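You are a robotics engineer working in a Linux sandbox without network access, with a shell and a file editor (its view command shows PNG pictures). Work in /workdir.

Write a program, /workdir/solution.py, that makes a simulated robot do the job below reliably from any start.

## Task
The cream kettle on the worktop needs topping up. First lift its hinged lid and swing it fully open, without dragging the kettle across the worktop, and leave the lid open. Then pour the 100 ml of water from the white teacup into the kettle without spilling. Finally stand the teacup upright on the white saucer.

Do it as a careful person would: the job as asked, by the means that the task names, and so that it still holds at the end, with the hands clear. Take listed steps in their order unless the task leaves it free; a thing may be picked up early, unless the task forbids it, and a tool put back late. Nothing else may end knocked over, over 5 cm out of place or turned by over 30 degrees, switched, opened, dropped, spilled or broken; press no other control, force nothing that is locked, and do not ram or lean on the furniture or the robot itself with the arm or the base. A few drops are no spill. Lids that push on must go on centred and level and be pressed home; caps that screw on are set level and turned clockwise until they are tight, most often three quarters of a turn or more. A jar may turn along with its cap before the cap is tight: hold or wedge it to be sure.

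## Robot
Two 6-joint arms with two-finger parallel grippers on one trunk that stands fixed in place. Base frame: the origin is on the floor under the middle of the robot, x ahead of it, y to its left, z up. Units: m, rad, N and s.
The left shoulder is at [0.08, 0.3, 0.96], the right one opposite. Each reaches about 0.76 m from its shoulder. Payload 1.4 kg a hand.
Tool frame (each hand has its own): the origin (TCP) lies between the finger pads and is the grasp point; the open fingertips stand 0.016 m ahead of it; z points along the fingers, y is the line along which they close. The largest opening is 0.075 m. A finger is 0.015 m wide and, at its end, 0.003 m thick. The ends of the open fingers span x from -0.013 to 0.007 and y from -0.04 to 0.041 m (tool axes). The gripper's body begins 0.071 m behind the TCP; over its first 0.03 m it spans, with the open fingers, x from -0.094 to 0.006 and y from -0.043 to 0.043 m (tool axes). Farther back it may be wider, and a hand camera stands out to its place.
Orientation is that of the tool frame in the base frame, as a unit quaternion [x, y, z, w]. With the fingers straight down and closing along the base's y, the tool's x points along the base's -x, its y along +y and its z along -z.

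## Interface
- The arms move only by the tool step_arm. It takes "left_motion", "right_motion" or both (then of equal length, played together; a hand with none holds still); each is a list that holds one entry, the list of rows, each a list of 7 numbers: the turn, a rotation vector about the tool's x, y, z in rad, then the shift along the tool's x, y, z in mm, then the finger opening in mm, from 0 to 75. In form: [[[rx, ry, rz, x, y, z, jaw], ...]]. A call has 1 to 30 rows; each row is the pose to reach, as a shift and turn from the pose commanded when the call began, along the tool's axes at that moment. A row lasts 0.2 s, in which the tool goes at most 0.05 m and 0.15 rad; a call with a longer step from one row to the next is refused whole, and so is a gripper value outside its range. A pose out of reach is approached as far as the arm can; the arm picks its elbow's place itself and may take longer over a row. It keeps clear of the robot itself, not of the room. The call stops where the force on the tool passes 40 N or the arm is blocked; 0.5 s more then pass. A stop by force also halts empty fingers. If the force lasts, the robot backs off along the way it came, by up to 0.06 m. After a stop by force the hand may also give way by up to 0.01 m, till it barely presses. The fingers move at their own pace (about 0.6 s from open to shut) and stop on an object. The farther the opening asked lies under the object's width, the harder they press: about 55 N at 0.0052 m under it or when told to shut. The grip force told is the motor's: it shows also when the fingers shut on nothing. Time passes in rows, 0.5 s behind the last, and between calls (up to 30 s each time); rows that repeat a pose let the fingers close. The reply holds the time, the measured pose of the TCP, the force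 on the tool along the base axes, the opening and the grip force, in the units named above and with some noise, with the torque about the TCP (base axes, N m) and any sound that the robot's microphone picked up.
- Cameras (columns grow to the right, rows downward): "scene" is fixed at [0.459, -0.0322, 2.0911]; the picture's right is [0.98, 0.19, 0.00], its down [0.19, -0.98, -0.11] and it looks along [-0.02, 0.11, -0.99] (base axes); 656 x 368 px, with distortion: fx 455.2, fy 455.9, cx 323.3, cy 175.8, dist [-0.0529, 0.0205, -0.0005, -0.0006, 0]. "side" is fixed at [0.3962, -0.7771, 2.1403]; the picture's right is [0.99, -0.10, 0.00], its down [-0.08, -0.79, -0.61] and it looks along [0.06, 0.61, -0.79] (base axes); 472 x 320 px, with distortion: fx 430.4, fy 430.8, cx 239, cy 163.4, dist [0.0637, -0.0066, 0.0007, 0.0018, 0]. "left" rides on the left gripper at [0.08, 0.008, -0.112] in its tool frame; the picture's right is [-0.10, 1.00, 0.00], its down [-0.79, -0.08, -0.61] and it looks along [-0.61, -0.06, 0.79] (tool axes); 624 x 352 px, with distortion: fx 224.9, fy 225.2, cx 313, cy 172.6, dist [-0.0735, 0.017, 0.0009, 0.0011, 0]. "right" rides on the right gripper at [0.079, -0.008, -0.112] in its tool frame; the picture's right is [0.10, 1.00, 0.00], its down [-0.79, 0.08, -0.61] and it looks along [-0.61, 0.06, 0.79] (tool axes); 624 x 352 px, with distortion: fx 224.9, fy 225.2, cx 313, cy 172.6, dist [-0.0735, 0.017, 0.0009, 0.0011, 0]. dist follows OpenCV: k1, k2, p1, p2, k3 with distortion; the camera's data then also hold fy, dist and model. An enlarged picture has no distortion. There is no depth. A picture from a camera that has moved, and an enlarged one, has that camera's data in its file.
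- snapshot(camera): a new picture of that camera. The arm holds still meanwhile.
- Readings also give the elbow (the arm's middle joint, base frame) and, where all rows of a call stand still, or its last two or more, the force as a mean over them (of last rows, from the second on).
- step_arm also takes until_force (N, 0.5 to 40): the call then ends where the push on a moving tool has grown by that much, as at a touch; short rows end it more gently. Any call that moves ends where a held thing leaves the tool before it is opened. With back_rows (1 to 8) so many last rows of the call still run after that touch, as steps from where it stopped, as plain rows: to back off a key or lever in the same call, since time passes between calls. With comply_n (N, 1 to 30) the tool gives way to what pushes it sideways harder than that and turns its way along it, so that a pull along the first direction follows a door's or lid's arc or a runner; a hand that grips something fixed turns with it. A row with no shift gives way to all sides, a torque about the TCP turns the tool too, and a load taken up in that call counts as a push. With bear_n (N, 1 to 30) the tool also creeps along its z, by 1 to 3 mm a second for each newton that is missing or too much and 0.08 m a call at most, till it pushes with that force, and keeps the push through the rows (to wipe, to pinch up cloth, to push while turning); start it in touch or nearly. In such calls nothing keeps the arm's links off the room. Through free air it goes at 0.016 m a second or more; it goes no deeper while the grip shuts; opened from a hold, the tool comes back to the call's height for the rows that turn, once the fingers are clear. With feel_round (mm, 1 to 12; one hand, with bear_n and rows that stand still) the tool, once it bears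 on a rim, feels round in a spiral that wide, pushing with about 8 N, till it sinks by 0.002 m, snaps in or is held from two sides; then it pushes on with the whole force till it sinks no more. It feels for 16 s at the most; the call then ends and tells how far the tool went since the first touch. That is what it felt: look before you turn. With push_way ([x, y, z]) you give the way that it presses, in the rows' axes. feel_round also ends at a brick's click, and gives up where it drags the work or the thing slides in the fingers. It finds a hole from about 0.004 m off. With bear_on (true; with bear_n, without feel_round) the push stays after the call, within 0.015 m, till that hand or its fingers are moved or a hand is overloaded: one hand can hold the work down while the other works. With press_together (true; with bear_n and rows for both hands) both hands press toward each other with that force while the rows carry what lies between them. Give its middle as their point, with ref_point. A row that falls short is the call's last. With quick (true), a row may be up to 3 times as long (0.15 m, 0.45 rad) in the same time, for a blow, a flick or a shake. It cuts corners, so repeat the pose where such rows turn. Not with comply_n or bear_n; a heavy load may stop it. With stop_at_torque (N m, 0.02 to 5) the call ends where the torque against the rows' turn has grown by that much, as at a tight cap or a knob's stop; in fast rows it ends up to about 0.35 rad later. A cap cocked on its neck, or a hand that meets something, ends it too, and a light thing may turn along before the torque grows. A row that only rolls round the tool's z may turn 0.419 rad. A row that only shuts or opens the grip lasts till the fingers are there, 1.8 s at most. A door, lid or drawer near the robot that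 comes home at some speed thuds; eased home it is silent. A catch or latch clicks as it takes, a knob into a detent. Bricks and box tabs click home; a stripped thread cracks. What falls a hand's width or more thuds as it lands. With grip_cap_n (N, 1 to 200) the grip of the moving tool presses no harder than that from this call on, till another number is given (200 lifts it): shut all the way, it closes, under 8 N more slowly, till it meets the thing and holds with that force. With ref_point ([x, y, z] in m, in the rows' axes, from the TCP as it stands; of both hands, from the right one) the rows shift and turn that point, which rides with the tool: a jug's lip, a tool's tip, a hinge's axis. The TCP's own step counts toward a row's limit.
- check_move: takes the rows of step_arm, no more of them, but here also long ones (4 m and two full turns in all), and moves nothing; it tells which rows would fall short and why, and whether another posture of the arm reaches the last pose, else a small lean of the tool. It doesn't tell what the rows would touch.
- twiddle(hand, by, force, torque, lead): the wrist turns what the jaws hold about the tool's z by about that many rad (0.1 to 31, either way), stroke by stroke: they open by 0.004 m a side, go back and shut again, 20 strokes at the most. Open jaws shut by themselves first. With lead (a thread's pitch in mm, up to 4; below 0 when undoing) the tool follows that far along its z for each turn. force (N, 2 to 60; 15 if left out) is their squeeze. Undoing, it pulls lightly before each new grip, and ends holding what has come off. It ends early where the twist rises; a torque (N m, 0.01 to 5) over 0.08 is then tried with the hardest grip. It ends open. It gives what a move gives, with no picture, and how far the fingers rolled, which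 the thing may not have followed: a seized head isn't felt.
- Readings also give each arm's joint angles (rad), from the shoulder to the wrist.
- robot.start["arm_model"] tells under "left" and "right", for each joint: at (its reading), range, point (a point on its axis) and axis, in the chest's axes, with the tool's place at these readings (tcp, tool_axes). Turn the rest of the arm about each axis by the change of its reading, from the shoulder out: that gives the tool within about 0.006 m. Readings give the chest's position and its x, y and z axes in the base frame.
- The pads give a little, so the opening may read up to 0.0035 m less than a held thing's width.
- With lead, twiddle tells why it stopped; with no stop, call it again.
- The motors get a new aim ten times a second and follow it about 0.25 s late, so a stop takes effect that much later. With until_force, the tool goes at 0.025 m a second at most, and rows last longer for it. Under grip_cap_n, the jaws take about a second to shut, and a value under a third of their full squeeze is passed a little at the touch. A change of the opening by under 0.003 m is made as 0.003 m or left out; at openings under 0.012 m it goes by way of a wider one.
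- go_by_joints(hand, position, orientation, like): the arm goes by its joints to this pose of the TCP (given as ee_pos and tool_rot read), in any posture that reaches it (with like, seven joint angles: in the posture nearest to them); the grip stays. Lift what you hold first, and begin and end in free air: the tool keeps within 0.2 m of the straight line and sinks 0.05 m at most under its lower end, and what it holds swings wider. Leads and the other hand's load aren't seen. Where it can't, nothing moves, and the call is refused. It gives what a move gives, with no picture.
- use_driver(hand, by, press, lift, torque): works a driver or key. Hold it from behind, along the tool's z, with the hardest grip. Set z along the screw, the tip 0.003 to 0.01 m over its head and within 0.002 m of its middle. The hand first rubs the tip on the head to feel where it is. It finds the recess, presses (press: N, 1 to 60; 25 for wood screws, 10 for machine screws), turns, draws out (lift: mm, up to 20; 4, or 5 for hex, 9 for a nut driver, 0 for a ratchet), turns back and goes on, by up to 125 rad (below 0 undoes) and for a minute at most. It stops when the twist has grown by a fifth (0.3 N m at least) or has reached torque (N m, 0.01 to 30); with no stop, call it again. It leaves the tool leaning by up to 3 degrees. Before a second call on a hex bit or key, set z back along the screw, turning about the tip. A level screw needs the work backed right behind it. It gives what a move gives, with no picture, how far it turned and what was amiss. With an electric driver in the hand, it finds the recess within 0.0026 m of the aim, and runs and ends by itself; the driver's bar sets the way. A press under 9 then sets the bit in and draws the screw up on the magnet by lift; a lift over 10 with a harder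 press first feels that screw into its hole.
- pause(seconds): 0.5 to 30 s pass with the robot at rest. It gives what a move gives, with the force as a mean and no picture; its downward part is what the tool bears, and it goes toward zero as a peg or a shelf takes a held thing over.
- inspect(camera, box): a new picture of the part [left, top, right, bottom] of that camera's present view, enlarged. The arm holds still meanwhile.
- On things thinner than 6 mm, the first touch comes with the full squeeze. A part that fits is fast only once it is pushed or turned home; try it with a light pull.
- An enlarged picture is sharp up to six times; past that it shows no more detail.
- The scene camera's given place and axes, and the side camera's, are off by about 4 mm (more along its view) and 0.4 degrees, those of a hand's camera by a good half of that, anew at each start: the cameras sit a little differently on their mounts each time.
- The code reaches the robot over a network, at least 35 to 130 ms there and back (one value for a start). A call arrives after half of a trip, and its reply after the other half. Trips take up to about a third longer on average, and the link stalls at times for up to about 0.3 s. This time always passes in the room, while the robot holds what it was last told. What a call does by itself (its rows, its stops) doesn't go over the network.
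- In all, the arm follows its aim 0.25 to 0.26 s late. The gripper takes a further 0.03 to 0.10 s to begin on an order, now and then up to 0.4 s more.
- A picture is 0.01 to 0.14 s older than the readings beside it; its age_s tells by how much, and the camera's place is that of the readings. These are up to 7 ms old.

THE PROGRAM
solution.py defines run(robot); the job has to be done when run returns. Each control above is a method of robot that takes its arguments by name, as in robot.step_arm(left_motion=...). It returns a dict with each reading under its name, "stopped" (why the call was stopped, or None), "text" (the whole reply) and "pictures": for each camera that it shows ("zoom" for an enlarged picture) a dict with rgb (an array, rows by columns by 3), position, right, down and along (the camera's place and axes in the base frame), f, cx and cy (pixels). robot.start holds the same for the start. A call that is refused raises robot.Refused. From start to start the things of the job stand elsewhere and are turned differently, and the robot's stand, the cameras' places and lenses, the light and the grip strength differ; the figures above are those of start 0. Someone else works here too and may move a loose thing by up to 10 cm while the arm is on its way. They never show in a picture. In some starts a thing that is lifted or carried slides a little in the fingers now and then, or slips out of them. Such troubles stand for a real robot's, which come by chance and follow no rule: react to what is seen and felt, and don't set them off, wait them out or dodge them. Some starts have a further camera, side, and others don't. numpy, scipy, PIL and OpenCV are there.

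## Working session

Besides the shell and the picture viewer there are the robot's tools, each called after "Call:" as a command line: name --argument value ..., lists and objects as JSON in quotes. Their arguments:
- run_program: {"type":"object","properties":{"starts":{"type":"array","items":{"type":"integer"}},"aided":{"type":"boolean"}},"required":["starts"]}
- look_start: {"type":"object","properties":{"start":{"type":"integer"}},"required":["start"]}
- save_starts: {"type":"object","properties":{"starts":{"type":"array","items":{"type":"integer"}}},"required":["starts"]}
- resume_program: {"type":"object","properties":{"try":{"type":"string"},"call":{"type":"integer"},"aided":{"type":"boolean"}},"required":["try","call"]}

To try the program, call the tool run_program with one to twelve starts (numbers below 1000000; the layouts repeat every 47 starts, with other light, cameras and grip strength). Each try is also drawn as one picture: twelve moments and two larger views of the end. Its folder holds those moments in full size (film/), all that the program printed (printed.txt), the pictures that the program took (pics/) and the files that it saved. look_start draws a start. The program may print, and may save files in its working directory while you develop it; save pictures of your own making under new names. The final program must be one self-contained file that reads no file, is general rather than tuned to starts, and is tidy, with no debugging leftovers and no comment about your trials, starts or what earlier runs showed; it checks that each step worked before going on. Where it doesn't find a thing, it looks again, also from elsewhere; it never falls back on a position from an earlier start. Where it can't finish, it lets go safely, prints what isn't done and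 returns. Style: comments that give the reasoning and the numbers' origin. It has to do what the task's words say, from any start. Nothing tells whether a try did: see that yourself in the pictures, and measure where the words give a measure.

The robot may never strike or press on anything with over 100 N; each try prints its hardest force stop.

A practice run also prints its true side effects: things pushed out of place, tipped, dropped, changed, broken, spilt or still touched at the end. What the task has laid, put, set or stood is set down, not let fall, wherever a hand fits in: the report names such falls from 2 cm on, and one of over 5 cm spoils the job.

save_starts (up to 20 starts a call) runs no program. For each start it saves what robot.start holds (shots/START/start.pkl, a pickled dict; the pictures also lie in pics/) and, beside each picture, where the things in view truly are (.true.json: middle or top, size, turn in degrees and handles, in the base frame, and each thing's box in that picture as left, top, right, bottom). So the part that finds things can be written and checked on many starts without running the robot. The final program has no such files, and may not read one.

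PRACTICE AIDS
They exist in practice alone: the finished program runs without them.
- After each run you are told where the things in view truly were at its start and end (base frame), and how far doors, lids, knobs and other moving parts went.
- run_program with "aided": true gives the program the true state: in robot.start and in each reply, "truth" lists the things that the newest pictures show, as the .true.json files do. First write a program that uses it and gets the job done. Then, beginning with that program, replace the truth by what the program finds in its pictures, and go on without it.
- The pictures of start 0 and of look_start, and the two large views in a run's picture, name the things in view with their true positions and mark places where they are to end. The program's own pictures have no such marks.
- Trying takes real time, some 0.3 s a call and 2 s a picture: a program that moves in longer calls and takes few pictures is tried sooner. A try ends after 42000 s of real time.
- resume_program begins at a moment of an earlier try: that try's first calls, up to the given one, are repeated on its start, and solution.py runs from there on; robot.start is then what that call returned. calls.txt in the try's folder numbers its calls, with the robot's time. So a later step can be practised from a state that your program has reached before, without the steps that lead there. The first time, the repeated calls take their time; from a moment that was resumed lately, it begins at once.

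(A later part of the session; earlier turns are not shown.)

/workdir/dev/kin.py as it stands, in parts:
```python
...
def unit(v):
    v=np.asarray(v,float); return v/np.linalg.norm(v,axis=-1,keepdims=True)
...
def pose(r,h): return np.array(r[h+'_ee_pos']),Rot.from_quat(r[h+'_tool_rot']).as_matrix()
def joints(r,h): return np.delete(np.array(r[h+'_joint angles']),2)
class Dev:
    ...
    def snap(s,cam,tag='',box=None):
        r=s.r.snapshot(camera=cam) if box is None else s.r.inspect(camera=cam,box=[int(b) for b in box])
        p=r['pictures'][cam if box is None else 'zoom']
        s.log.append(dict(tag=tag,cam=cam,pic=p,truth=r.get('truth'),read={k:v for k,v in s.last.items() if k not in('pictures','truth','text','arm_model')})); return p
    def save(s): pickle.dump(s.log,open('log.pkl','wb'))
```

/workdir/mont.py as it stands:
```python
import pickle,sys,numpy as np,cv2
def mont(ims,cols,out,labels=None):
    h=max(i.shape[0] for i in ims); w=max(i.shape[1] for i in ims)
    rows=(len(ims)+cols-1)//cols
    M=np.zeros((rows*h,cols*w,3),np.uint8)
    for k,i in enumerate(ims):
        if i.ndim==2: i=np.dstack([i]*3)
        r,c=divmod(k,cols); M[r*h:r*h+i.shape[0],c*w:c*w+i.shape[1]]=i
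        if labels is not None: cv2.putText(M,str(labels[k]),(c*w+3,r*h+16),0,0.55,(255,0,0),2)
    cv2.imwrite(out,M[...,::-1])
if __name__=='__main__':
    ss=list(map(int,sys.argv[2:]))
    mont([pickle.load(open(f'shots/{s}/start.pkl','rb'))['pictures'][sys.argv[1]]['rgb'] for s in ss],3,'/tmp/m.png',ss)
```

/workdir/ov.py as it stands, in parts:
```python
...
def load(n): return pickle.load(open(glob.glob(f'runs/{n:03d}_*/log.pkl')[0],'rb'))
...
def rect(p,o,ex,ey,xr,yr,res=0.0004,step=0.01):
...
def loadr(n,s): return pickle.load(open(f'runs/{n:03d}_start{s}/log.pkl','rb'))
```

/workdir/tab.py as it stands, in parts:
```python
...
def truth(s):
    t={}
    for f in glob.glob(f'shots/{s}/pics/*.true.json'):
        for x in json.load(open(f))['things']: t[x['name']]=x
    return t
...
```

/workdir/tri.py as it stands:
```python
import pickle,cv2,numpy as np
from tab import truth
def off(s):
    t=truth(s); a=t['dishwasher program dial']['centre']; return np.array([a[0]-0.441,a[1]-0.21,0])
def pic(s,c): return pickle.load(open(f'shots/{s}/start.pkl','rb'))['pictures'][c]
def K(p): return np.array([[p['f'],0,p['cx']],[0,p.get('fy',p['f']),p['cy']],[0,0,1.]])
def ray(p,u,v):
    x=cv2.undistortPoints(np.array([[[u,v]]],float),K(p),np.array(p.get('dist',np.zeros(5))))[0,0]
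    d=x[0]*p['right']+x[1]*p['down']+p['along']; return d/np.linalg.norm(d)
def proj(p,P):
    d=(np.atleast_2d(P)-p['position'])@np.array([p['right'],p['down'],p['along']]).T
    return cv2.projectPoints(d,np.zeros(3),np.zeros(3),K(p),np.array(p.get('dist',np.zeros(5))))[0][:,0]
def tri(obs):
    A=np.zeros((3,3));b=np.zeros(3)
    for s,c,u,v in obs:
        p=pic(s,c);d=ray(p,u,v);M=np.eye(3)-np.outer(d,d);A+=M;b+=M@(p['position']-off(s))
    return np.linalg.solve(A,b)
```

View /tmp/m.png

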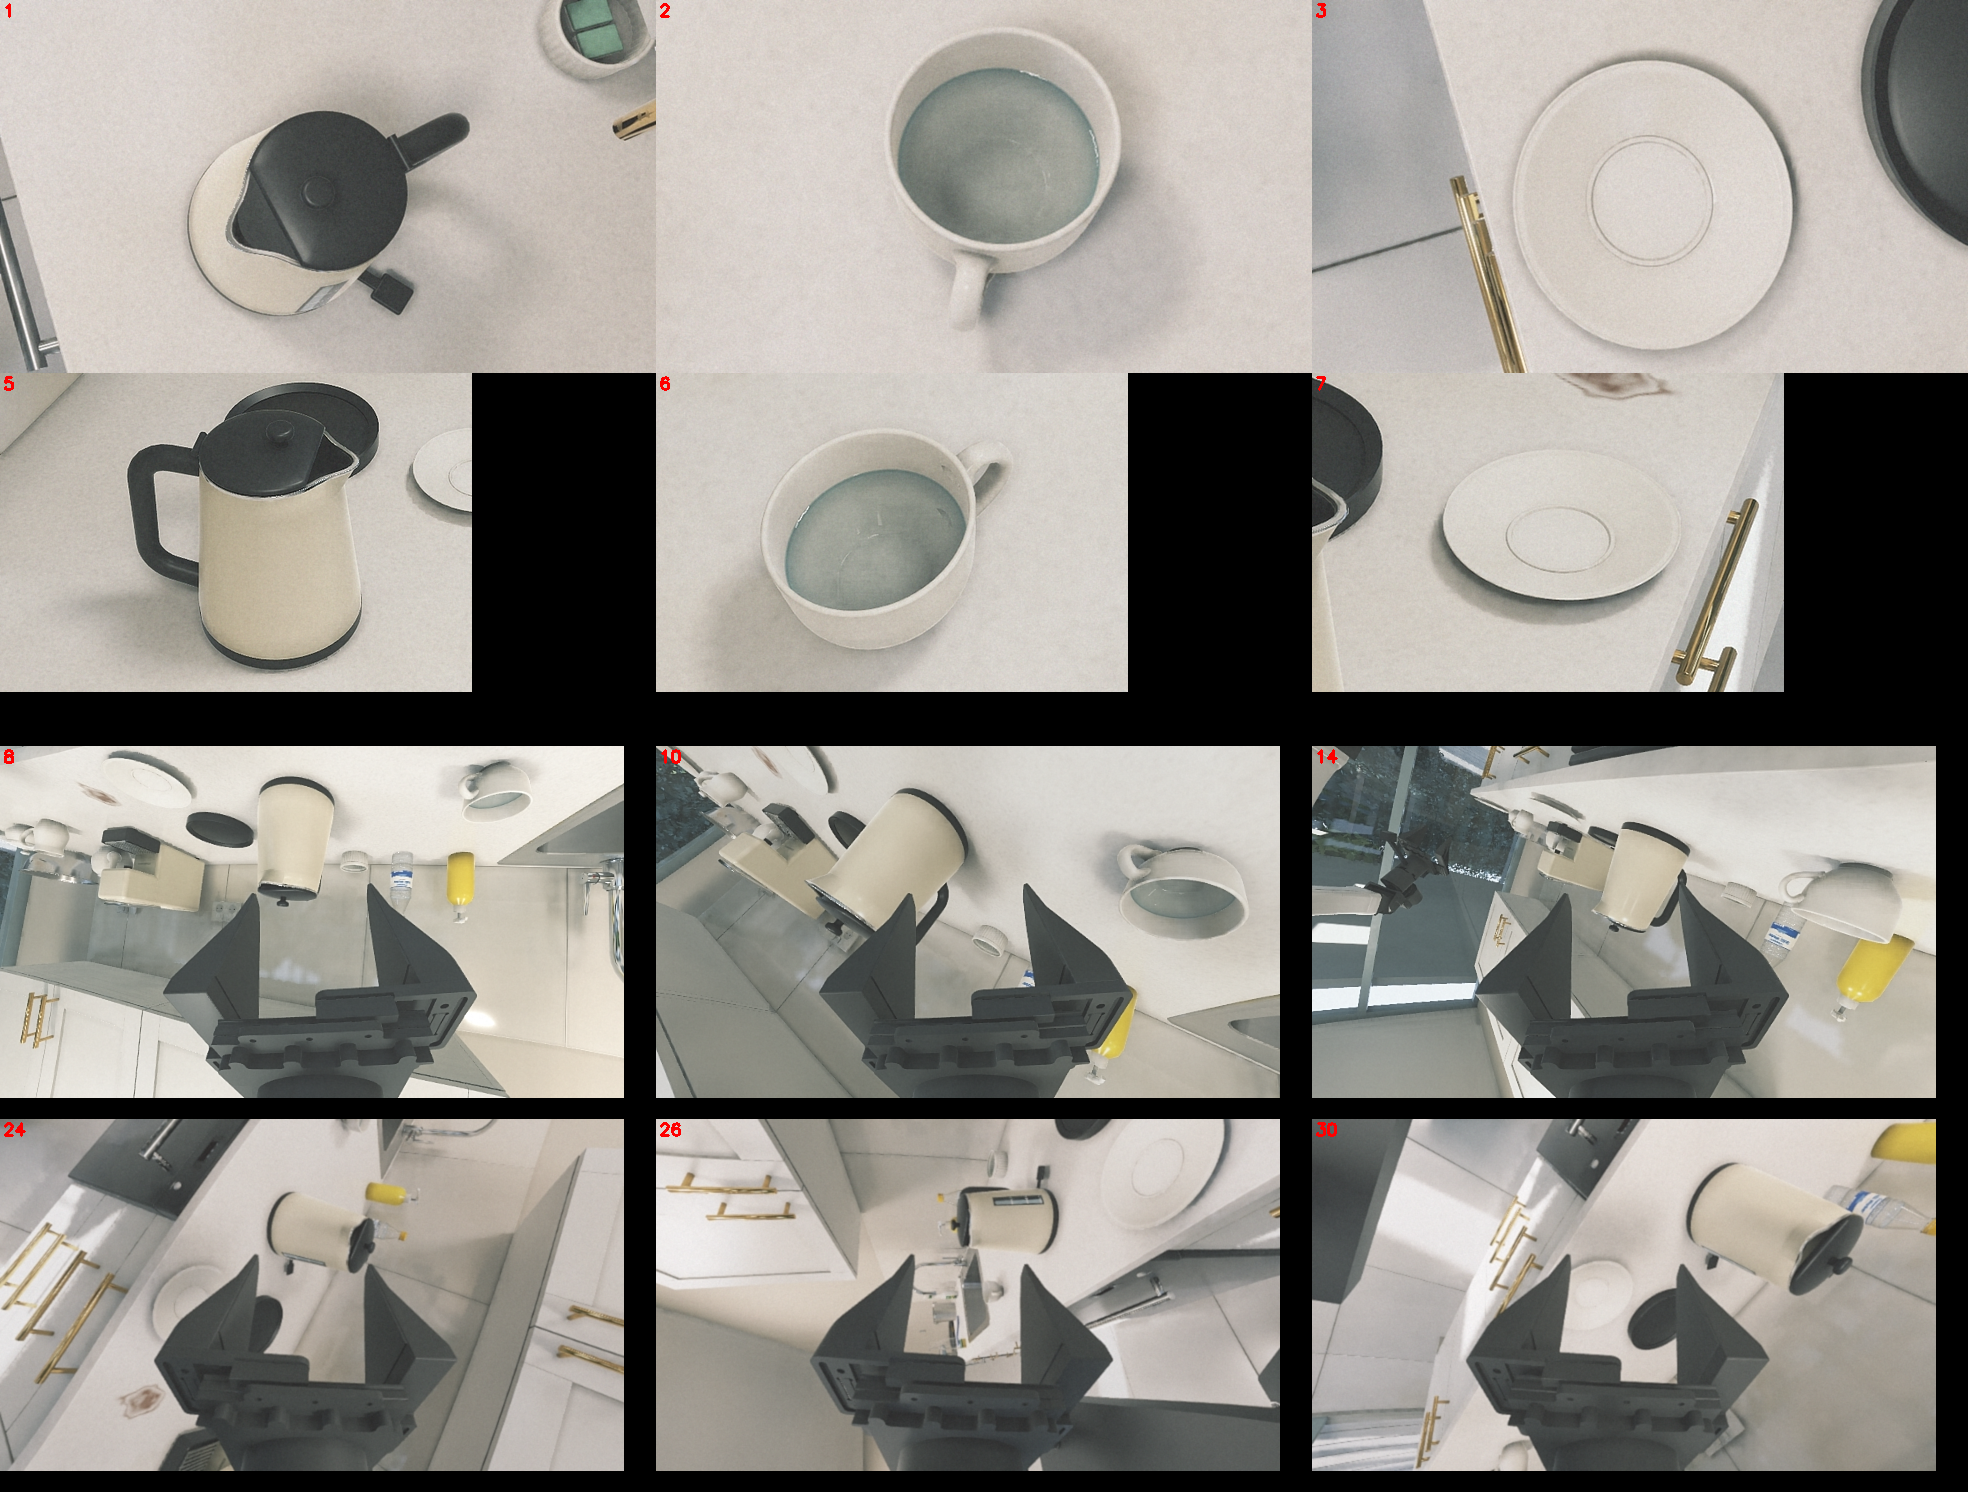

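```bash
cd /workdir; python3 - <<'E'
from ov import *
L=loadr(6,1); ims=[]
a=np.radians(11); ex=np.array([np.cos(a),np.sin(a),0]); ey=np.cross(Z,ex)
k=np.array([.592,.009,0])
ims.append(rect(L[5]['pic'],k+[0,0,.91],ex,Z,(-0.1,0.15),(-0.01,0.24),0.0004))
ims.append(rect(L[1]['pic'],k+[0,0,1.109],ex,ey,(-0.1,0.15),(-0.125,0.125),0.0004))
a=np.radians(-119); ex=np.array([np.cos(a),np.sin(a),0]); ey=np.cross(Z,ex)
ims.append(rect(L[2]['pic'],np.array([.538,.337,.972])-0.013*ex,ex,ey,(-0.07,0.08),(-0.075,0.075),0.00024))
L=load(5)
def fix(p,rv,dt=np.zeros(3)):
    p=dict(p); R=Rot.from_rotvec(rv).as_matrix()
    for k in('right','down','along'): p[k]=R@p[k]
    p['position']=p['position']+dt; return p
c=np.array([0.55,0.339,.91])-0.013*np.array([np.cos(-.19),np.sin(-.19),0])
ims.append(rect(fix(L[1]['pic'],[0,-0.105,0]),c,Y,Z,(-0.075,0.075),(-0.04,0.11),0.00024))
p=fix(L[5]['pic'],[-0.035,0.075,0]); k=np.array([0.602,0.137,1.109]); d=unit((k-p['position'])*[1,1,0])
ims.append(rect(p,k,np.cross(Z,d),Z,(-0.075,0.075),(-0.075,0.075),0.00024)); print(d)
L=loadr(6,1)
ims.append(rect(L[3]['pic'],np.array([.465,-.252,.93]),X,Y,(-0.1,0.1),(-0.1,0.1),0.00032))
mont(ims,3,'/tmp/m.png')
E
```

```text
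[ 0.72872313  0.68480844 -0.        ]
```

View /tmp/m.png

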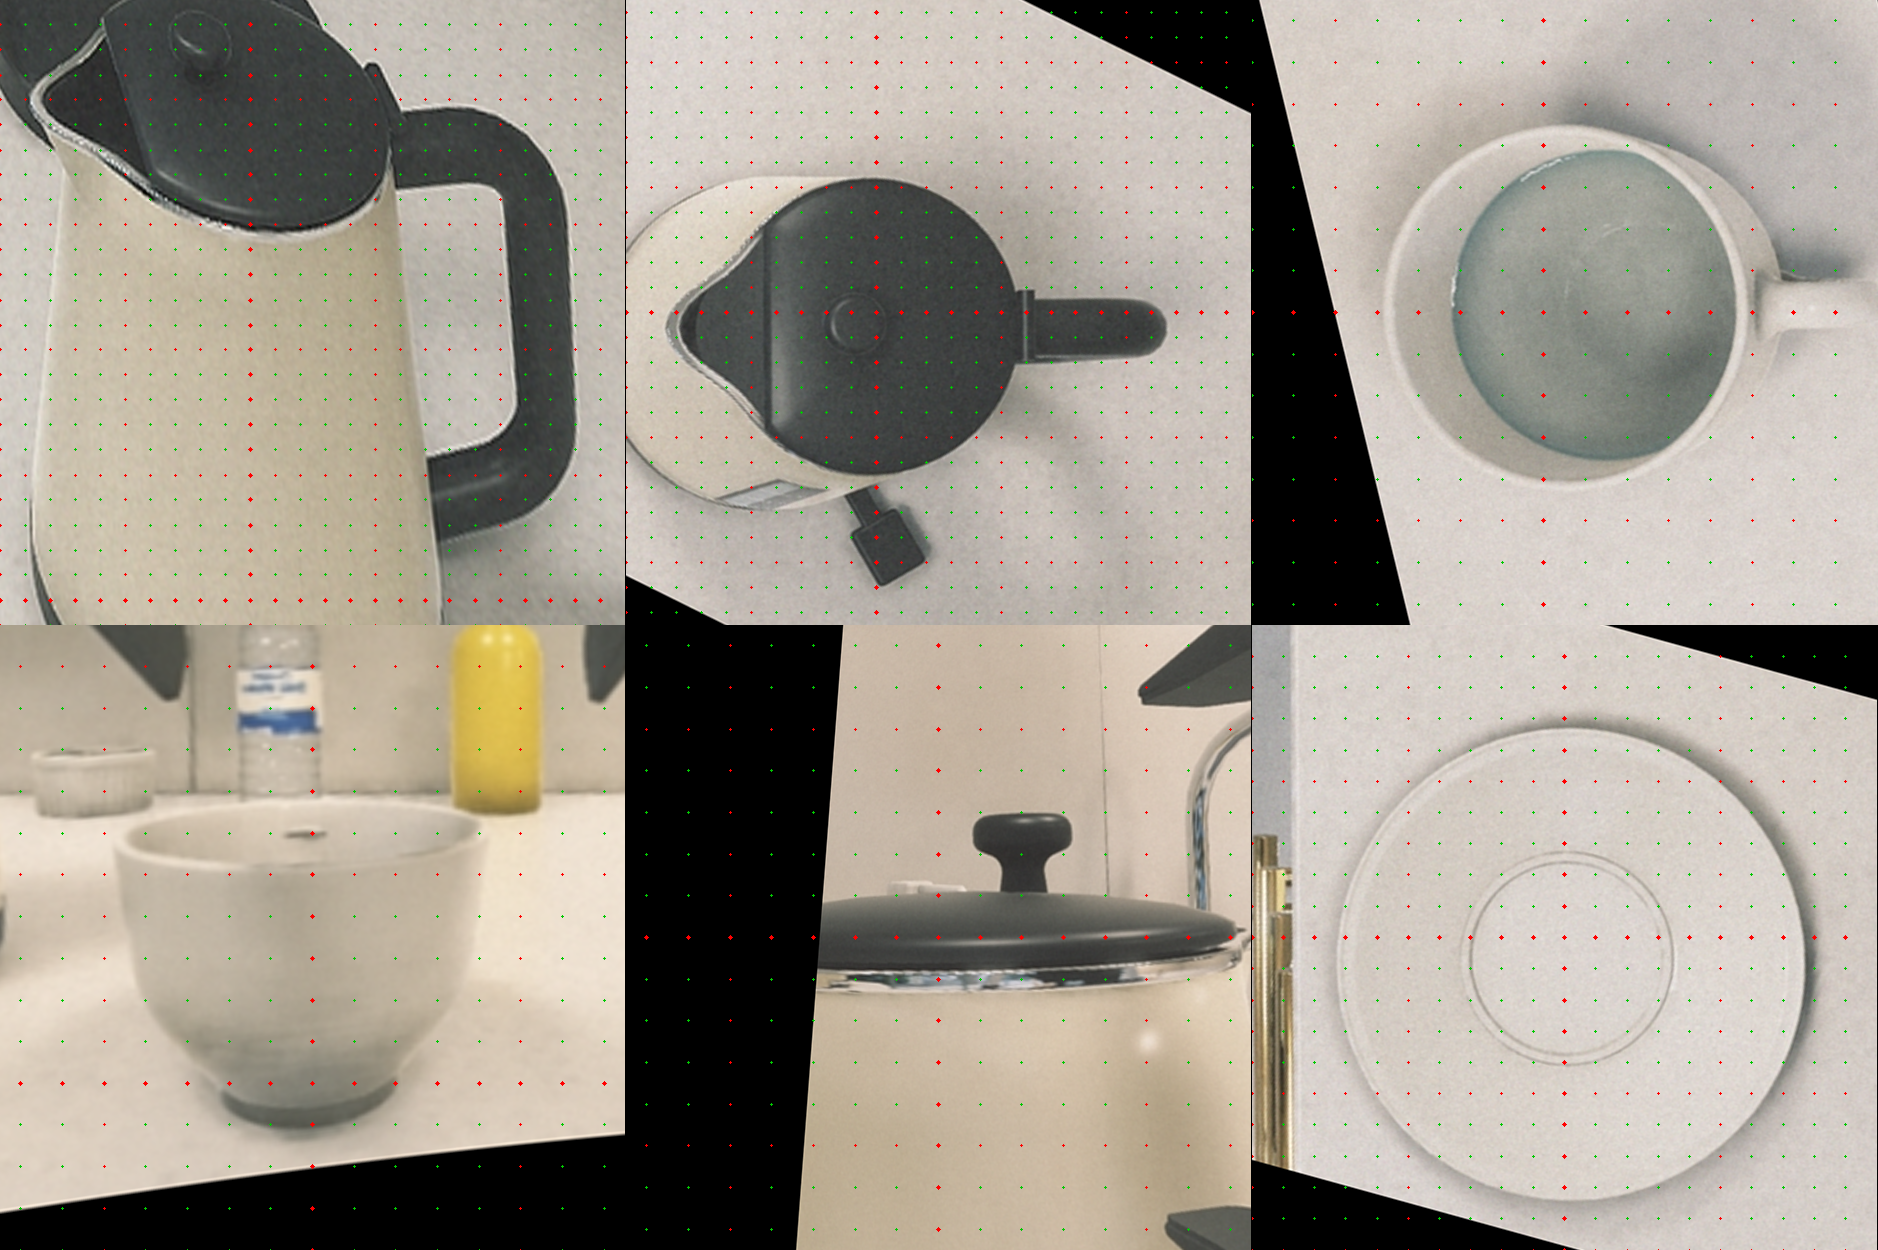

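```bash
mkdir -p /workdir/src; cd /workdir; cat > src/a_geometry.py <<'E'
"""Top up the kettle from the teacup, then stand the teacup on the saucer.

The joint readings put the hands several degrees from where they really are, so one estimate
(class Sight) holds the places of the things together with the errors of joints and cameras, and
every picture improves it. The reach is short for this job, so each grip is chosen by trying many
against the arm's kinematics and a model of the room. Units: m, rad, N, in the base frame.
"""
import cv2
import numpy as np
from scipy.spatial.transform import Rotation

X, Y, Z = np.eye(3)
deg = np.radians


# ---------------------------------------------------------------------------- geometry

def unit(v):
    v = np.asarray(v, float)
    return v / np.maximum(np.linalg.norm(v, axis=-1, keepdims=True), 1e-12)


def rot(axis, angle):
    """Rotation matrices about unit axes; both arguments broadcast."""
    axis, angle = np.asarray(axis, float), np.asarray(angle, float)[..., None, None]
    k = np.cross(np.eye(3), axis[..., None, :])
    return np.eye(3) + np.sin(angle) * k + (1 - np.cos(angle)) * (k @ k)


def from_vector(v):
    return rot(unit(v), np.linalg.norm(v, axis=-1))


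def to_vector(R):
    return Rotation.from_matrix(R).as_rotvec()


def frame(R=np.eye(3), p=(0.0, 0.0, 0.0)):
    """4 x 4 poses from rotations and positions; both arguments broadcast."""
    R, p = np.asarray(R, float), np.asarray(p, float)
    T = np.zeros(np.broadcast_shapes(R.shape[:-2], p.shape[:-1]) + (4, 4))
    T[..., :3, :3], T[..., :3, 3], T[..., 3, 3] = R, p, 1.0
    return T


def shift(v):
    return frame(p=v)


def inverse(T):
    R = np.swapaxes(T[..., :3, :3], -1, -2)
    return frame(R, -(R @ T[..., :3, 3:])[..., 0])


def carry(T, points):
    """Points (n, 3) taken through poses (..., 4, 4)."""
    return points @ np.swapaxes(T[..., :3, :3], -1, -2) + T[..., None, :3, 3]


def small_pose(six):
    return frame(from_vector(six[3:]), six[:3])


def heading(angle):
    angle = np.asarray(angle, float)
    return np.stack([np.cos(angle), np.sin(angle), np.zeros_like(angle)], -1)


def aim(azimuth, tilt, roll):
    """Tool axes whose fingers lean by tilt from straight down toward azimuth."""
    return rot(Z, azimuth) @ rot(Y, np.pi - np.asarray(tilt)) @ rot(Z, roll)


def grid(*axes):
    return [a.ravel() for a in np.meshgrid(*axes, indexing="ij")]


# ---------------------------------------------------------------------------- the arms
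# Lengths, the forearm's bend and the joint ranges are those of robot.start["arm_model"], without
# its third joint, which doesn't move. The right arm is the left one mirrored.

SIDE = {"left": 1.0, "right": -1.0}
ARM_FOOT = np.array([0.06, 0.3, 0.96])
SHOULDER_OUT, UPPER_ARM, FOREARM, WRIST_LINK, FOREARM_BEND = 0.02, 0.264, 0.2522, 0.0741, 0.2402
WRIST_TO_TCP = np.array([0.044, 0.0, 0.1663])
JOINT_LOW = np.array([-2.583, -1.536, 0.035, -1.536, 0.035, -2.059])
JOINT_HIGH = np.array([3.019, 2.059, 3.054, 1.536, 3.107, 2.059])
LEAST_ELBOW = 0.25      # a straighter elbow gains under 4 mm of reach and tracks badly
JAW_OPEN = 0.075


def forward(hand, q):
    """Tool pose, the points shoulder / elbow / first and second wrist joint, and the latter's axis."""
    q, s = np.asarray(q, float), SIDE[hand]
    swing = rot(Z, -s * q[..., 0])
    out = swing[..., 0]

    def link(length, pitch):
        return length * (np.sin(pitch)[..., None] * out + np.cos(pitch)[..., None] * Z)

    pitch = q[..., 1] + q[..., 2] + q[..., 3]
    shoulder = ARM_FOOT * [1, s, 1] + SHOULDER_OUT * out
    elbow = shoulder + link(UPPER_ARM, q[..., 1])
    wrist1 = elbow + link(FOREARM, q[..., 1] + q[..., 2] - FOREARM_BEND)
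    wrist2 = wrist1 + link(WRIST_LINK, pitch)
    R = swing @ rot(Y, pitch) @ rot(X, -s * (q[..., 4] - np.pi / 2)) @ rot(Z, -s * q[..., 5])
    return (frame(R, wrist2 + R @ WRIST_TO_TCP), np.stack([shoulder, elbow, wrist1, wrist2], -2),
            link(1.0, pitch - np.pi / 2))


def solve(hand, T):
    """Joint angles for tool poses (elbow up), and how far (rad) they keep from the arm's limits."""
    s, R = SIDE[hand], T[..., :3, :3]
    wrist = T[..., :3, 3] - R @ WRIST_TO_TCP - ARM_FOOT * [1, s, 1]
    azimuth = np.arctan2(wrist[..., 1], wrist[..., 0])
    M = rot(Z, -azimuth) @ R
    pitch = (np.arctan2(M[..., 0, 2], M[..., 2, 2]) + 0.8) % (2 * np.pi) - 0.8
    out = np.hypot(wrist[..., 0], wrist[..., 1]) - SHOULDER_OUT - WRIST_LINK * np.sin(pitch)
    up = wrist[..., 2] - WRIST_LINK * np.cos(pitch)
    cosine = (out ** 2 + up ** 2 - UPPER_ARM ** 2 - FOREARM ** 2) / (2 * UPPER_ARM * FOREARM)
    bend = np.arccos(np.clip(cosine, -1, 1))
    lift = np.arctan2(out, up) - np.arctan2(FOREARM * np.sin(bend), UPPER_ARM + FOREARM * np.cos(bend))
    elbow = bend + FOREARM_BEND
    q = np.stack([-s * azimuth, lift, elbow, pitch - lift - elbow,
                  np.pi / 2 + s * np.arcsin(np.clip(M[..., 1, 2], -1, 1)),
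                  -s * np.arctan2(M[..., 1, 0], M[..., 1, 1])], -1)
    room = np.minimum(q - JOINT_LOW, JOINT_HIGH - q).min(-1)
    return q, np.minimum(room, bend - LEAST_ELBOW - np.maximum(cosine - 1, 0))


# ---------------------------------------------------------------------------- the things
# Sizes were measured in enlarged pictures, to about 1 mm. Each thing's own frame stands on its
# axis at its foot, with x toward its handle.

WORKTOP = 0.91
KETTLE_FOOT_R, KETTLE_TOP_R, KETTLE_TOP = 0.078, 0.058, 0.196
KETTLE_HANDLE = np.array([[0.062, 0, 0.179], [0.095, 0, 0.181], [0.118, 0, 0.158],
                          [0.124, 0, 0.072], [0.112, 0, 0.052], [0.08, 0, 0.042]])
KETTLE_HANDLE_R = 0.012
SPOUT_TIP = np.array([-0.082, 0.0, 0.197])
SWITCH = np.array([0.11 * np.cos(deg(-62)), 0.11 * np.sin(deg(-62)), 0.022])
HINGE = np.array([0.058, 0.0, 0.199])
LID_R, LID_FRONT, LID_DOME = 0.0585, -0.042, 0.012      # the lid is cut straight at the spout
LID_OPEN = deg(82)
KNOB, KNOB_R, KNOB_HALF = np.array([-0.016, 0.0, 0.222]), 0.0115, 0.0045
CUP_R, CUP_TOP, CUP_WALL = 0.043, 0.062, 0.003
CUP_PROFILE = [(0.0205, 0.0), (0.030, 0.012), (0.037, 0.023), (0.0405, 0.036), (CUP_R, CUP_TOP)]
CUP_HANDLE = np.array([[0.044, 0, 0.052], [0.056, 0, 0.055], [0.065, 0, 0.047],
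                       [0.063, 0, 0.035], [0.04, 0, 0.022]])
CUP_HANDLE_R = 0.0048
SAUCER_R, SAUCER_TOP, WELL_R, WELL_FLOOR = 0.075, 0.02, 0.032, 0.009


def standing(x, y, yaw=0.0):
    return frame(rot(Z, yaw), [x, y, WORKTOP])


def lid_swing(angle):
    """Pose of the lid in the kettle's frame (identity when shut)."""
    return shift(HINGE) @ frame(rot(Y, angle)) @ shift(-HINGE)


def turned(profile, n=48, centre=(0.0, 0.0, 0.0)):
    """Points of a solid of revolution with these (radius, height) pairs."""
    ring = heading(np.arange(n) * 2 * np.pi / n)
    return np.concatenate([r * ring + z * Z for r, z in profile]) + centre


def rod(a, b, radius):
    ball = turned([(np.cos(e), np.sin(e)) for e in deg([-90, -60, -30, 0, 30, 60, 90])], 12)
    return np.concatenate([a + radius * ball, b + radius * ball])


def block(xs, ys, zs):
    return np.stack(grid(xs, ys, zs), -1)
E
cat > src/b_sight.py <<'E'


# ---------------------------------------------------------------------------- seeing
# A thing is drawn as convex parts: (frame it rides on, tone, points). Its outline in a picture is
# where the tone changes, and a fit moves that outline onto the picture's edges.

DARK, CREAM, WHITE, HIDDEN, PLAIN = 1, 2, 3, 4, 5


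def model_parts():
    dome = turned([(LID_R - 0.001, 0.1965), (LID_R, 0.199), (0.052, 0.2025), (0.04, 0.2055),
                   (0.022, 0.2077), (0.0, KETTLE_TOP + LID_DOME + 0.0005)])
    cut = dome[:, 0] < LID_FRONT
    dome[cut, 2] = np.minimum(dome[cut, 2], 0.2005)
    dome[cut, 0] = LID_FRONT
    head = turned([(0.009, -KNOB_HALF), (KNOB_R, -0.002), (KNOB_R, 0.002), (0.009, KNOB_HALF)], 24, KNOB)
    paddle = block((-0.012, 0.012), (-0.012, 0.012), (-0.002, 0.002)) @ rot(Z, deg(62)) + SWITCH
    spout = np.array([SPOUT_TIP, [LID_FRONT, 0.04, KETTLE_TOP], [LID_FRONT, -0.04, KETTLE_TOP],
                      [-0.06, 0, 0.17]])
    kettle = [("kettle", DARK, turned([(KETTLE_FOOT_R - 0.002, 0.0), (KETTLE_FOOT_R, 0.012)])),
              ("kettle", CREAM, turned([(KETTLE_FOOT_R - 0.001, 0.012), (0.0765, 0.03),
                                        (KETTLE_TOP_R, KETTLE_TOP)])),
              ("kettle", PLAIN, spout), ("kettle", DARK, paddle), ("lid", DARK, dome), ("lid", DARK, head),
              ("lid", DARK, turned([(0.005, -0.014), (0.005, -KNOB_HALF)], 12, KNOB))]
    kettle += [("kettle", DARK, rod(a, b, KETTLE_HANDLE_R)) for a, b in zip(KETTLE_HANDLE, KETTLE_HANDLE[1:])]
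    cup = [("cup", WHITE, turned(CUP_PROFILE))]
    cup += [("cup", WHITE, rod(a, b, CUP_HANDLE_R)) for a, b in zip(CUP_HANDLE, CUP_HANDLE[1:])]
    saucer = [("saucer", WHITE, turned([(0.04, 0.0), (SAUCER_R, SAUCER_TOP - 0.002),
                                        (SAUCER_R, SAUCER_TOP - 0.001)], 64))]
    return {"kettle": kettle, "cup": cup, "saucer": saucer}


PARTS = model_parts()


def gripper_parts(jaw):
    """The gripper's convex parts in its tool frame, as measured in pictures."""
    parts = [block((-0.094, 0.006), (-0.043, 0.043), (-0.085, -0.062)),
             rod(np.array([-0.044, 0, -0.1]), np.array([-0.044, 0, -0.17]), 0.03)]
    for s in (1, -1):
        finger = np.concatenate([block((-0.009, 0.007), (0.0, 0.003), (0.017,)),
                                 block((-0.094, 0.007), (0.0, 0.026), (-0.05, -0.066))])
        parts.append((finger + [0, jaw / 2, 0]) * [1, s, 1])
    return parts


class Picture:
    """One picture with its camera's data and the readings of that moment."""

    def __init__(self, camera, data, joints, jaws):
        self.camera, self.joints, self.jaws = camera, joints, jaws
        self.pose = frame(np.array([data["right"], data["down"], data["along"]]).T, data["position"])
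        self.focal = np.array([data["f"], data.get("fy", data["f"])])
        self.centre = np.array([data["cx"], data["cy"]])
        self.dist = np.asarray(data.get("dist", np.zeros(5)), float)
        self.lab = cv2.cvtColor(np.asarray(data["rgb"], np.float32) / 255, cv2.COLOR_RGB2Lab)
        self.size = np.array(self.lab.shape[1::-1])
        self.slopes = {}

    def pixels(self, pose, points):
        """Where points appear with the camera at pose (OpenCV's lens model), and their depth."""
        local = (points - pose[:3, 3]) @ pose[:3, :3]
        xy = local[..., :2] / np.maximum(local[..., 2:], 0.01)
        x, y = xy[..., 0], xy[..., 1]
        k1, k2, p1, p2, k3 = self.dist
        r2 = np.minimum(x * x + y * y, 4.0)     # the polynomial holds only within the field of view
        gain = 1 + r2 * (k1 + r2 * (k2 + r2 * k3))
        bent = np.stack([x * gain + 2 * p1 * x * y + p2 * (r2 + 2 * x * x),
                         y * gain + 2 * p2 * x * y + p1 * (r2 + 2 * y * y)], -1)
        return bent * self.focal + self.centre, local[..., 2]

    def inside(self, uv, border=3):
        return ((uv >= border) & (uv <= self.size - 1 - border)).all(-1)

    def at(self, image, uv):
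        flat = uv.reshape(-1, 2)
        u = np.clip(flat[:, 0], 0, self.size[0] - 1.001)
        v = np.clip(flat[:, 1], 0, self.size[1] - 1.001)
        i, j = u.astype(int), v.astype(int)
        a, b = (u - i)[:, None], (v - j)[:, None]
        mixed = ((image[j, i] * (1 - a) + image[j, i + 1] * a) * (1 - b)
                 + (image[j + 1, i] * (1 - a) + image[j + 1, i + 1] * a) * b)
        return mixed.reshape(uv.shape[:-1] + (-1,))

    def slope(self, blur):
        """Gradients of lightness and of yellowness, in units of the picture's own grain."""
        if blur not in self.slopes:
            layers = []
            for channel, least in ((0, 0.12), (2, 0.1)):
                smooth = cv2.GaussianBlur(self.lab[..., channel], (0, 0), blur)
                pair = np.stack(np.gradient(smooth)[::-1], -1)
                layers.append(pair / max(2 * np.percentile(np.abs(pair), 40), least / blur))
            self.slopes[blur] = np.concatenate(layers, -1)
        return self.slopes[blur]

    def edge(self, uv, normal, tone, blur):
        """Strength of the edge that a part of this tone would make at uv, less what runs across it."""
        g = self.at(self.slope(blur), uv)
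        light = g[..., 0] * normal[..., 0] + g[..., 1] * normal[..., 1]
        yellow = g[..., 2] * normal[..., 0] + g[..., 3] * normal[..., 1]
        across = np.abs(g[..., 0] * normal[..., 1] - g[..., 1] * normal[..., 0])
        strength = np.where(tone == DARK, light / 4, np.where(tone == CREAM, -yellow, np.abs(light)))
        return np.maximum(strength - across * np.where(tone == DARK, 0.25, np.where(tone == CREAM, 0, 1)), 0)

    def agreement(self, uv, normal, tone, blur):
        """From 0 to 1 for each outline point; capped, so that one hard edge can't outvote the rest."""
        strength = self.edge(uv, normal, tone, blur)
        return strength / (strength + 2.0) * self.inside(uv)


class Outline:
    """Visible outline points: the frame each rides on, its place there, and how it should look."""

    def __init__(self, picture, camera, frames, things, hidden=(), spacing=4.0):
        layers = [(name, tone, points, carry(frames[name], points))
                  for thing in things for name, tone, points in PARTS[thing]]
        layers += [(None, HIDDEN, None, points) for points in hidden]
        eye = camera[:3, 3]

        def distance(layer):
            # Parts stacked on one axis hide each other in the order of their height from the eye.
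            points = layer[3]
            level = np.clip(eye[2], points[:, 2].min(), points[:, 2].max())
            return np.linalg.norm(np.r_[points[:, :2].mean(0), level] - eye)

        layers.sort(key=distance, reverse=True)
        labels = np.full(picture.size[::-1], -1, np.int16)
        found = []
        for index, (name, tone, points, world) in enumerate(layers):
            uv, depth = picture.pixels(camera, world)
            ahead = depth > 0.015
            if ahead.sum() < 3 or (tone != HIDDEN and not ahead.all()):
                continue
            uv = np.clip(uv[ahead], -2000, 2000)
            hull = cv2.convexHull(uv.astype(np.float32), returnPoints=False)[:, 0]
            cv2.fillConvexPoly(labels, np.round(uv[hull] * 8).astype(np.int32), index, shift=3)
            if tone in (HIDDEN, PLAIN):
                cv2.polylines(labels, [np.round(uv[hull]).astype(np.int32)], True, index, 4)
                continue
            ends = np.r_[hull, hull[0]]
            run = np.r_[0, np.cumsum(np.linalg.norm(np.diff(uv[ends], axis=0), axis=1))]
            steps = np.arange(0, run[-1], max(spacing, run[-1] / 150))
            local = np.stack([np.interp(steps, run, points[ends, k]) for k in range(3)], -1)
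            way = unit(np.diff(uv[ends], axis=0))[np.searchsorted(run, steps, "right") - 1]
            found.append((index, name, tone, local, np.stack([way[:, 1], -way[:, 0]], -1)))

        tones = np.array([layer[1] for layer in layers] + [0])
        owners = np.array([str(layer[0]) for layer in layers] + [""])
        columns = [(np.zeros(0, "U6"), np.zeros(0, int), np.zeros((0, 3)), np.zeros((0, 2)))]
        for index, name, tone, local, normal in found:
            uv = picture.pixels(camera, carry(frames[name], local))[0]
            within, beyond = (labels[tuple(np.clip(np.round(uv + k * normal).astype(int), 0,
                                                   picture.size - 1).T[::-1])] for k in (-1.5, 2.0))
            shows = picture.inside(uv) & (within == index) & (tones[beyond] < HIDDEN)
            shows &= (tones[beyond] != tone) | ((tone == WHITE) & (owners[beyond] != name))
            shows &= (tone == DARK) | (tones[beyond] != DARK)
            columns.append((np.full(shows.sum(), name), np.full(shows.sum(), tone), local[shows], normal[shows]))
        self.rides, self.tone, self.local, self.normal = (np.concatenate(c) for c in zip(*columns))
        self.labels, self.tones, self.owners = labels, tones, owners

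    def points(self, frames):
        world = np.empty_like(self.local)
        for name in set(self.rides):
            mine = self.rides == name
            world[mine] = carry(frames[name], self.local[mine])
        return world
E
cat > lib.py <<'E'
import glob,pickle
for _f in sorted(glob.glob('/workdir/src/[a-y]_*.py')): exec(compile(open(_f).read(),_f,'exec'))
from mont import mont
def loadr(n,s): return pickle.load(open(f'/workdir/runs/{n:03d}_start{s}/log.pkl','rb'))
def mkpic(e):
    r=e['read']; P=Picture(e['cam'],e['pic'],{h:np.delete(r[h+'_joint angles'],2) for h in SIDE},{h:r[h+'_width'] for h in SIDE}); P.rgb=e['pic']['rgb']; return P
def truth_frames(s):
    from tab import truth
    t=truth(s%47); k=t['kettle lid']; yaw=np.arctan2(-k['axis'][0],k['axis'][1]); yaw=deg(t['kettle']['yaw'])
    K=standing(*k['centre'][:2],yaw); cy=deg(t['teacup']['yaw']); c=np.array(t['teacup']['centre'])-0.013*heading(cy)
    return {'kettle':K,'lid':K,'cup':standing(c[0],c[1],cy),'saucer':standing(*t['saucer']['centre'][:2])}
def draw(P,cam,frames,o,s=1,ok=None):
    im=cv2.resize(P.rgb,None,fx=s,fy=s,interpolation=cv2.INTER_CUBIC) if s!=1 else P.rgb.copy()
    uv=P.pixels(cam,o.points(frames))[0]
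    for i,(u,v) in enumerate(uv):
        c=(255,0,0) if ok is not None and not ok[i] else (0,200,0)
        x,y=int(round((u+.5)*s-.5)),int(round((v+.5)*s-.5))
        if 0<=x<im.shape[1]-1 and 0<=y<im.shape[0]-1: im[y:y+(2 if s>1 else 1),x:x+2]=c
    return im
E
cat > cal.py <<'E'
from lib import *
def fit1(P,frames,things,camf,sig,rng):
    # stand-alone fit of the camera pose only
    x=np.zeros(len(sig)); C=np.diag(np.array(sig)**2); Ci=np.linalg.inv(C)
    def lin(x,sp=4):
        cam,hid=camf(x); o=Outline(P,cam,frames,things,hid,sp); W=o.points(frames); uv=P.pixels(cam,W)[0]
        J=np.stack([(P.pixels(camf(x+1e-5*e)[0],W)[0]-uv)/1e-5 for e in np.eye(len(x))],-1); return o,uv,J
    S=C.copy()
    for blur,n in ((4,4000),(2.5,2000),(1.5,1000),(1.0,600)):
        o,uv,J=lin(x,7)
        d=rng.multivariate_normal(np.zeros(len(x)),S,n)
        sc=P.agreement(uv+np.einsum('pij,nj->npi',J,d),o.normal,o.tone,blur).sum(1)-0.25*np.einsum('ni,ij,nj->n',x+d,Ci,x+d)
        x=x+d[np.argmax(sc)]; Jn=np.einsum('pi,pij->pj',o.normal,J)
        S=np.linalg.inv(Ci+Jn.T@Jn/len(Jn)/blur**2*2)
    for w in (4,3,2,2,1.5,1.5):
        o,uv,J=lin(x); t=np.arange(-w,w+.01,.25)
        E=P.edge(uv[:,None]+t[:,None]*o.normal[:,None],o.normal[:,None],o.tone[:,None],0.8)
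        k=E.argmax(1); ok=(k>0)&(k<len(t)-1)&(E.max(1)>1.5); r=t[k]
        Jn=np.einsum('pi,pij->pj',o.normal,J); dx=np.zeros(len(x))
        for _ in range(4):
            wt=ok/(1+((r-Jn@dx)/0.7)**2)/1.0**2
            H=Ci+Jn.T@(wt[:,None]*Jn); dx=np.linalg.solve(H,Jn.T@(wt*r)-Ci@x)
        x=x+dx
    return x,np.sqrt(np.diag(np.linalg.inv(H))),o,ok,r-Jn@dx
def handcam(P):
    h=P.camera; T0=forward(h,P.joints[h])[0]; M=inverse(T0)@P.pose
    def f(x):
        T=forward(h,P.joints[h]+x[:6])[0]
        return T@M,[carry(T,g) for g in gripper_parts(P.jaws[h])]
    return f
if __name__=='__main__':
  rng=np.random.default_rng(0); res={}
  for s in (1,10):
    L=loadr(6,s); F=truth_frames(s); ims=[]
    for i,e in enumerate(L):
        P=mkpic(e)
        if P.camera in SIDE: camf=handcam(P); sig=[.015,.02,.025,.04,.04,.04]
        else: camf=lambda x:(P.pose@small_pose(x),[]); sig=[.004,.004,.006,.007,.007,.007]
        x,sd,o,ok,r=fit1(P,F,['kettle','cup','saucer'],camf,sig,rng)
        ims.append(draw(P,camf(x)[0],F,o,1,ok)); res[s,i]=x
        if P.camera in SIDE:
            h=P.camera; T0=forward(h,P.joints[h])[0]; T=forward(h,P.joints[h]+x)[0]
            print(s,i,h[0],e['tag'][0],np.round(np.degrees(x),1),'dp',np.round(1000*(T[:3,3]-T0[:3,3])).astype(int),'ang %.1f'%np.degrees(np.linalg.norm(to_vector(T0[:3,:3].T@T[:3,:3]))),'ok %.2f'%ok.mean())
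    idx=[1,2,3,5,6,7,8,10,14,24,26,30]
    mont([ims[i] for i in idx],3,f'/tmp/m{s}.png',idx)
  pickle.dump(res,open('/tmp/res.pkl','wb'))
E
time python3 cal.py
```

```text
1 8 l c [ 0.  -0.2  1.2  0.6  1.7 -2.9] dp [ 0  8 -8] ang 4.0 ok 0.85
1 9 l c [ 0.5  0.2  0.8  0.3  1.4 -2.1] dp [-2  3 -8] ang 2.7 ok 0.79
1 10 l c [ 0.5  0.2  0.2  0.7  2.1 -1.7] dp [-2  2 -7] ang 2.7 ok 0.80
1 11 l c [ 0.6 -0.2  1.   0.3  1.5 -1.7] dp [-3  1 -7] ang 2.4 ok 0.71
1 12 l a [ 0.1  0.1  0.6  0.7  1.4 -2. ] dp [-3  4 -6] ang 2.4 ok 0.72
1 13 l c [ 0.2  1.6 -0.6  0.8  1.6 -2.1] dp [  3   4 -11] ang 2.8 ok 0.71
1 14 l c [ 0.8  2.3  0.  -0.8  1.3 -2.2] dp [  5   2 -12] ang 2.0 ok 0.67
1 15 l c [ 0.8  0.1  1.2 -0.7  2.4 -1.2] dp [  0   2 -11] ang 2.4 ok 0.75
1 16 l c [ 0.4  0.8 -0.1  0.9  1.9 -2.1] dp [-1  5 -7] ang 3.1 ok 0.76
1 17 l a [ 0.2  0.6  0.5  0.3  1.7 -2.4] dp [-1  5 -8] ang 3.0 ok 0.78
1 18 l c [ 1.1  0.5  0.9 -1.5  1.4 -0.8] dp [  2  -2 -10] ang 2.0 ok 0.69
1 19 l c [-0.5  0.7  0.2  0.9  1.1 -3.5] dp [ 5  6 -9] ang 4.8 ok 0.86
1 20 l c [ 0.3  0.1  0.9  0.4  1.  -2. ] dp [-3  1 -8] ang 2.2 ok 0.79
1 21 l c [ 0.5  0.1  0.6  0.5  2.  -1.7] dp [-2  3 -7] ang 2.5 ok 0.77
1 22 l a [ 0.9  0.2  0.5  0.5  2.  -1.6] dp [-2  1 -8] ang 2.7 ok 0.78
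1 23 r c [-0.2 -0.8 -0.8  2.5  0.5  6.4] dp [-6 -2  5] ang 6.7 ok 0.87
1 24 r c [-1.3 -1.1 -0.7  2.7 -0.6  5.3] dp [-8 -2  8] ang 6.7 ok 0.83
1 25 r c [-1.4 -1.5  0.4  1.9 -0.9  5.3] dp [-7 -4  6] ang 6.5 ok 0.84
1 26 r c [-1.9 -2.3 -0.4  3.3 -1.1  5. ] dp [-13  -4  -5] ang 5.8 ok 0.85
1 27 r a [-0.3 -0.5 -1.2  2.7  0.2  5.8] dp [-6 -2 -4] ang 6.5 ok 0.79
1 28 r c [-1.  -1.8  1.   1.4 -0.4  5.7] dp [-9 -4  2] ang 6.5 ok 0.79
1 29 r c [-0.3 -1.9  1.2  1.2 -0.2  5.9] dp [-8  0  0] ang 6.0 ok 0.72
1 30 r c [-0.1  0.1 -1.4  2.   0.2  6.2] dp [0 0 6] ang 6.5 ok 0.89
1 31 r c [-2.9  0.1 -0.1  4.3 -2.2  1.7] dp [-9 -5  3] ang 6.7 ok 0.79
1 32 r a [-3.3 -0.  -0.2  4.6 -2.1  1.7] dp [-10  -6   3] ang 6.9 ok 0.80
1 33 r c [-1.4 -1.4 -0.   2.1 -0.6  5.8] dp [-4 -3  6] ang 7.0 ok 0.84
1 34 r c [-0.2 -3.3  1.6  0.5  1.4 10.1] dp [-10   6   3] ang 9.6 ok 0.59
1 35 r c [-2.6  0.3 -1.1  3.9 -2.3  3.3] dp [ -8 -13  -5] ang 6.8 ok 0.73
1 36 r c [-0.3 -2.6  0.9  2.7 -0.2  5.4] dp [-8 -8 -8] ang 5.2 ok 0.91
1 37 r a [-0.2 -2.6  1.   2.5 -0.4  5.3] dp [-8 -7 -8] ang 5.0 ok 0.91
10 8 l c [-2.  -0.7 -0.7 -0.7 -4.6 -1.9] dp [-11  -4  11] ang 4.8 ok 0.73
10 9 l c [-0.9 -1.5 -0.5  0.5 -2.1 -2.2] dp [-3  2 15] ang 3.5 ok 0.64
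10 10 l c [-2.1 -1.1 -0.6  0.1 -2.3 -3.1] dp [-2  7 11] ang 4.1 ok 0.78
10 11 l c [-1.4 -1.  -0.2 -0.2 -1.6 -3. ] dp [0 8 8] ang 3.9 ok 0.70
10 12 l a [-1.2 -1.1  0.1 -0.4 -1.7 -3.2] dp [0 6 8] ang 4.2 ok 0.70
10 13 l c [ 0.2 -2.1 -1.2  1.7 -0.9 -1.6] dp [-4 -2 16] ang 3.2 ok 0.69
10 14 l c [ 0.9 -0.3 -0.3 -1.  -0.2 -0.3] dp [-5 -5  8] ang 1.8 ok 0.79
10 15 l c [ 1.2 -0.6 -0.2 -1.5 -0.3  0.1] dp [-4 -8  9] ang 2.7 ok 0.88
10 16 l c [ 1.7 -1.5  0.  -0.1 -0.2  0.6] dp [-9 -6  8] ang 2.4 ok 0.82
10 17 l a [ 1.6 -1.3 -0.2 -0.  -0.2  0.7] dp [-8 -6  9] ang 2.4 ok 0.81
10 18 l c [-1.8 -1.7 -1.7  1.3 -3.  -2.4] dp [-5  0 19] ang 4.1 ok 0.81
10 19 l c [ 1.3 -0.4  0.3  0.  -0.8  1.8] dp [-9 -7  0] ang 2.1 ok 0.82
10 20 l c [-1.1 -1.7 -1.   0.3 -2.1 -2. ] dp [-4  1 14] ang 3.5 ok 0.85
10 21 l c [-1.3 -1.5 -0.5  0.6 -2.4 -2.8] dp [-2  1 15] ang 4.3 ok 0.85
10 22 l a [-1.3 -1.3 -0.7  0.3 -2.4 -2.2] dp [-1  2 16] ang 4.2 ok 0.82
10 23 r c [ 0.1  4.2 -2.   3.4  0.9 -2.4] dp [ -1  -3 -19] ang 5.8 ok 0.63
10 24 r c [-2.   0.   0.1  5.4 -0.4 -3.1] dp [ -8 -20 -16] ang 7.7 ok 0.55
10 25 r c [ 0.6  2.   0.3  3.1  1.4 -2.2] dp [ -2  -3 -22] ang 5.6 ok 0.76
10 26 r c [ 0.9  3.6 -0.9  2.8  1.3 -1.7] dp [ -3  -1 -16] ang 6.0 ok 0.71
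10 27 r a [ 0.7  3.7 -1.2  3.1  1.5 -1.4] dp [ -2  -2 -16] ang 6.0 ok 0.72
10 28 r c [ 0.1  3.  -0.   2.5  1.2 -2.1] dp [  2  -4 -25] ang 5.5 ok 0.72
10 29 r c [-1.7  3.9  0.   1.5 -0.6 -3.2] dp [  4  -8 -26] ang 6.7 ok 0.66
10 30 r c [-1.8  4.1 -0.1  1.2 -0.4 -3.2] dp [  7  -9 -26] ang 7.0 ok 0.72
10 31 r c [-1.4  3.3 -0.2  2.3 -0.2 -3.7] dp [  1  -9 -21] ang 6.9 ok 0.72
10 32 r a [-1.6  3.3 -0.5  2.5 -0.1 -3.5] dp [  1 -10 -20] ang 6.8 ok 0.73
10 33 r c [-0.4  2.3  0.2  2.9  0.5 -2.9] dp [  8   1 -20] ang 7.1 ok 0.82
10 34 r c [ 1.7  3.6 -2.3  3.6  2.1 -1. ] dp [  2   6 -18] ang 4.9 ok 0.72
10 35 r c [ 3.   2.7  0.  -0.4  2.9  2.1] dp [  4   8 -15] ang 4.4 ok 0.70
10 36 r c [ 1.9  2.9 -1.7  3.4  2.2 -0.2] dp [ -1   6 -14] ang 4.9 ok 0.71
10 37 r a [ 2.1  3.  -1.7  3.3  2.1 -0.3] dp [  0   7 -15] ang 5.0 ok 0.69
real	0m26.744s
user	0m24.714s
sys	0m1.688s
```

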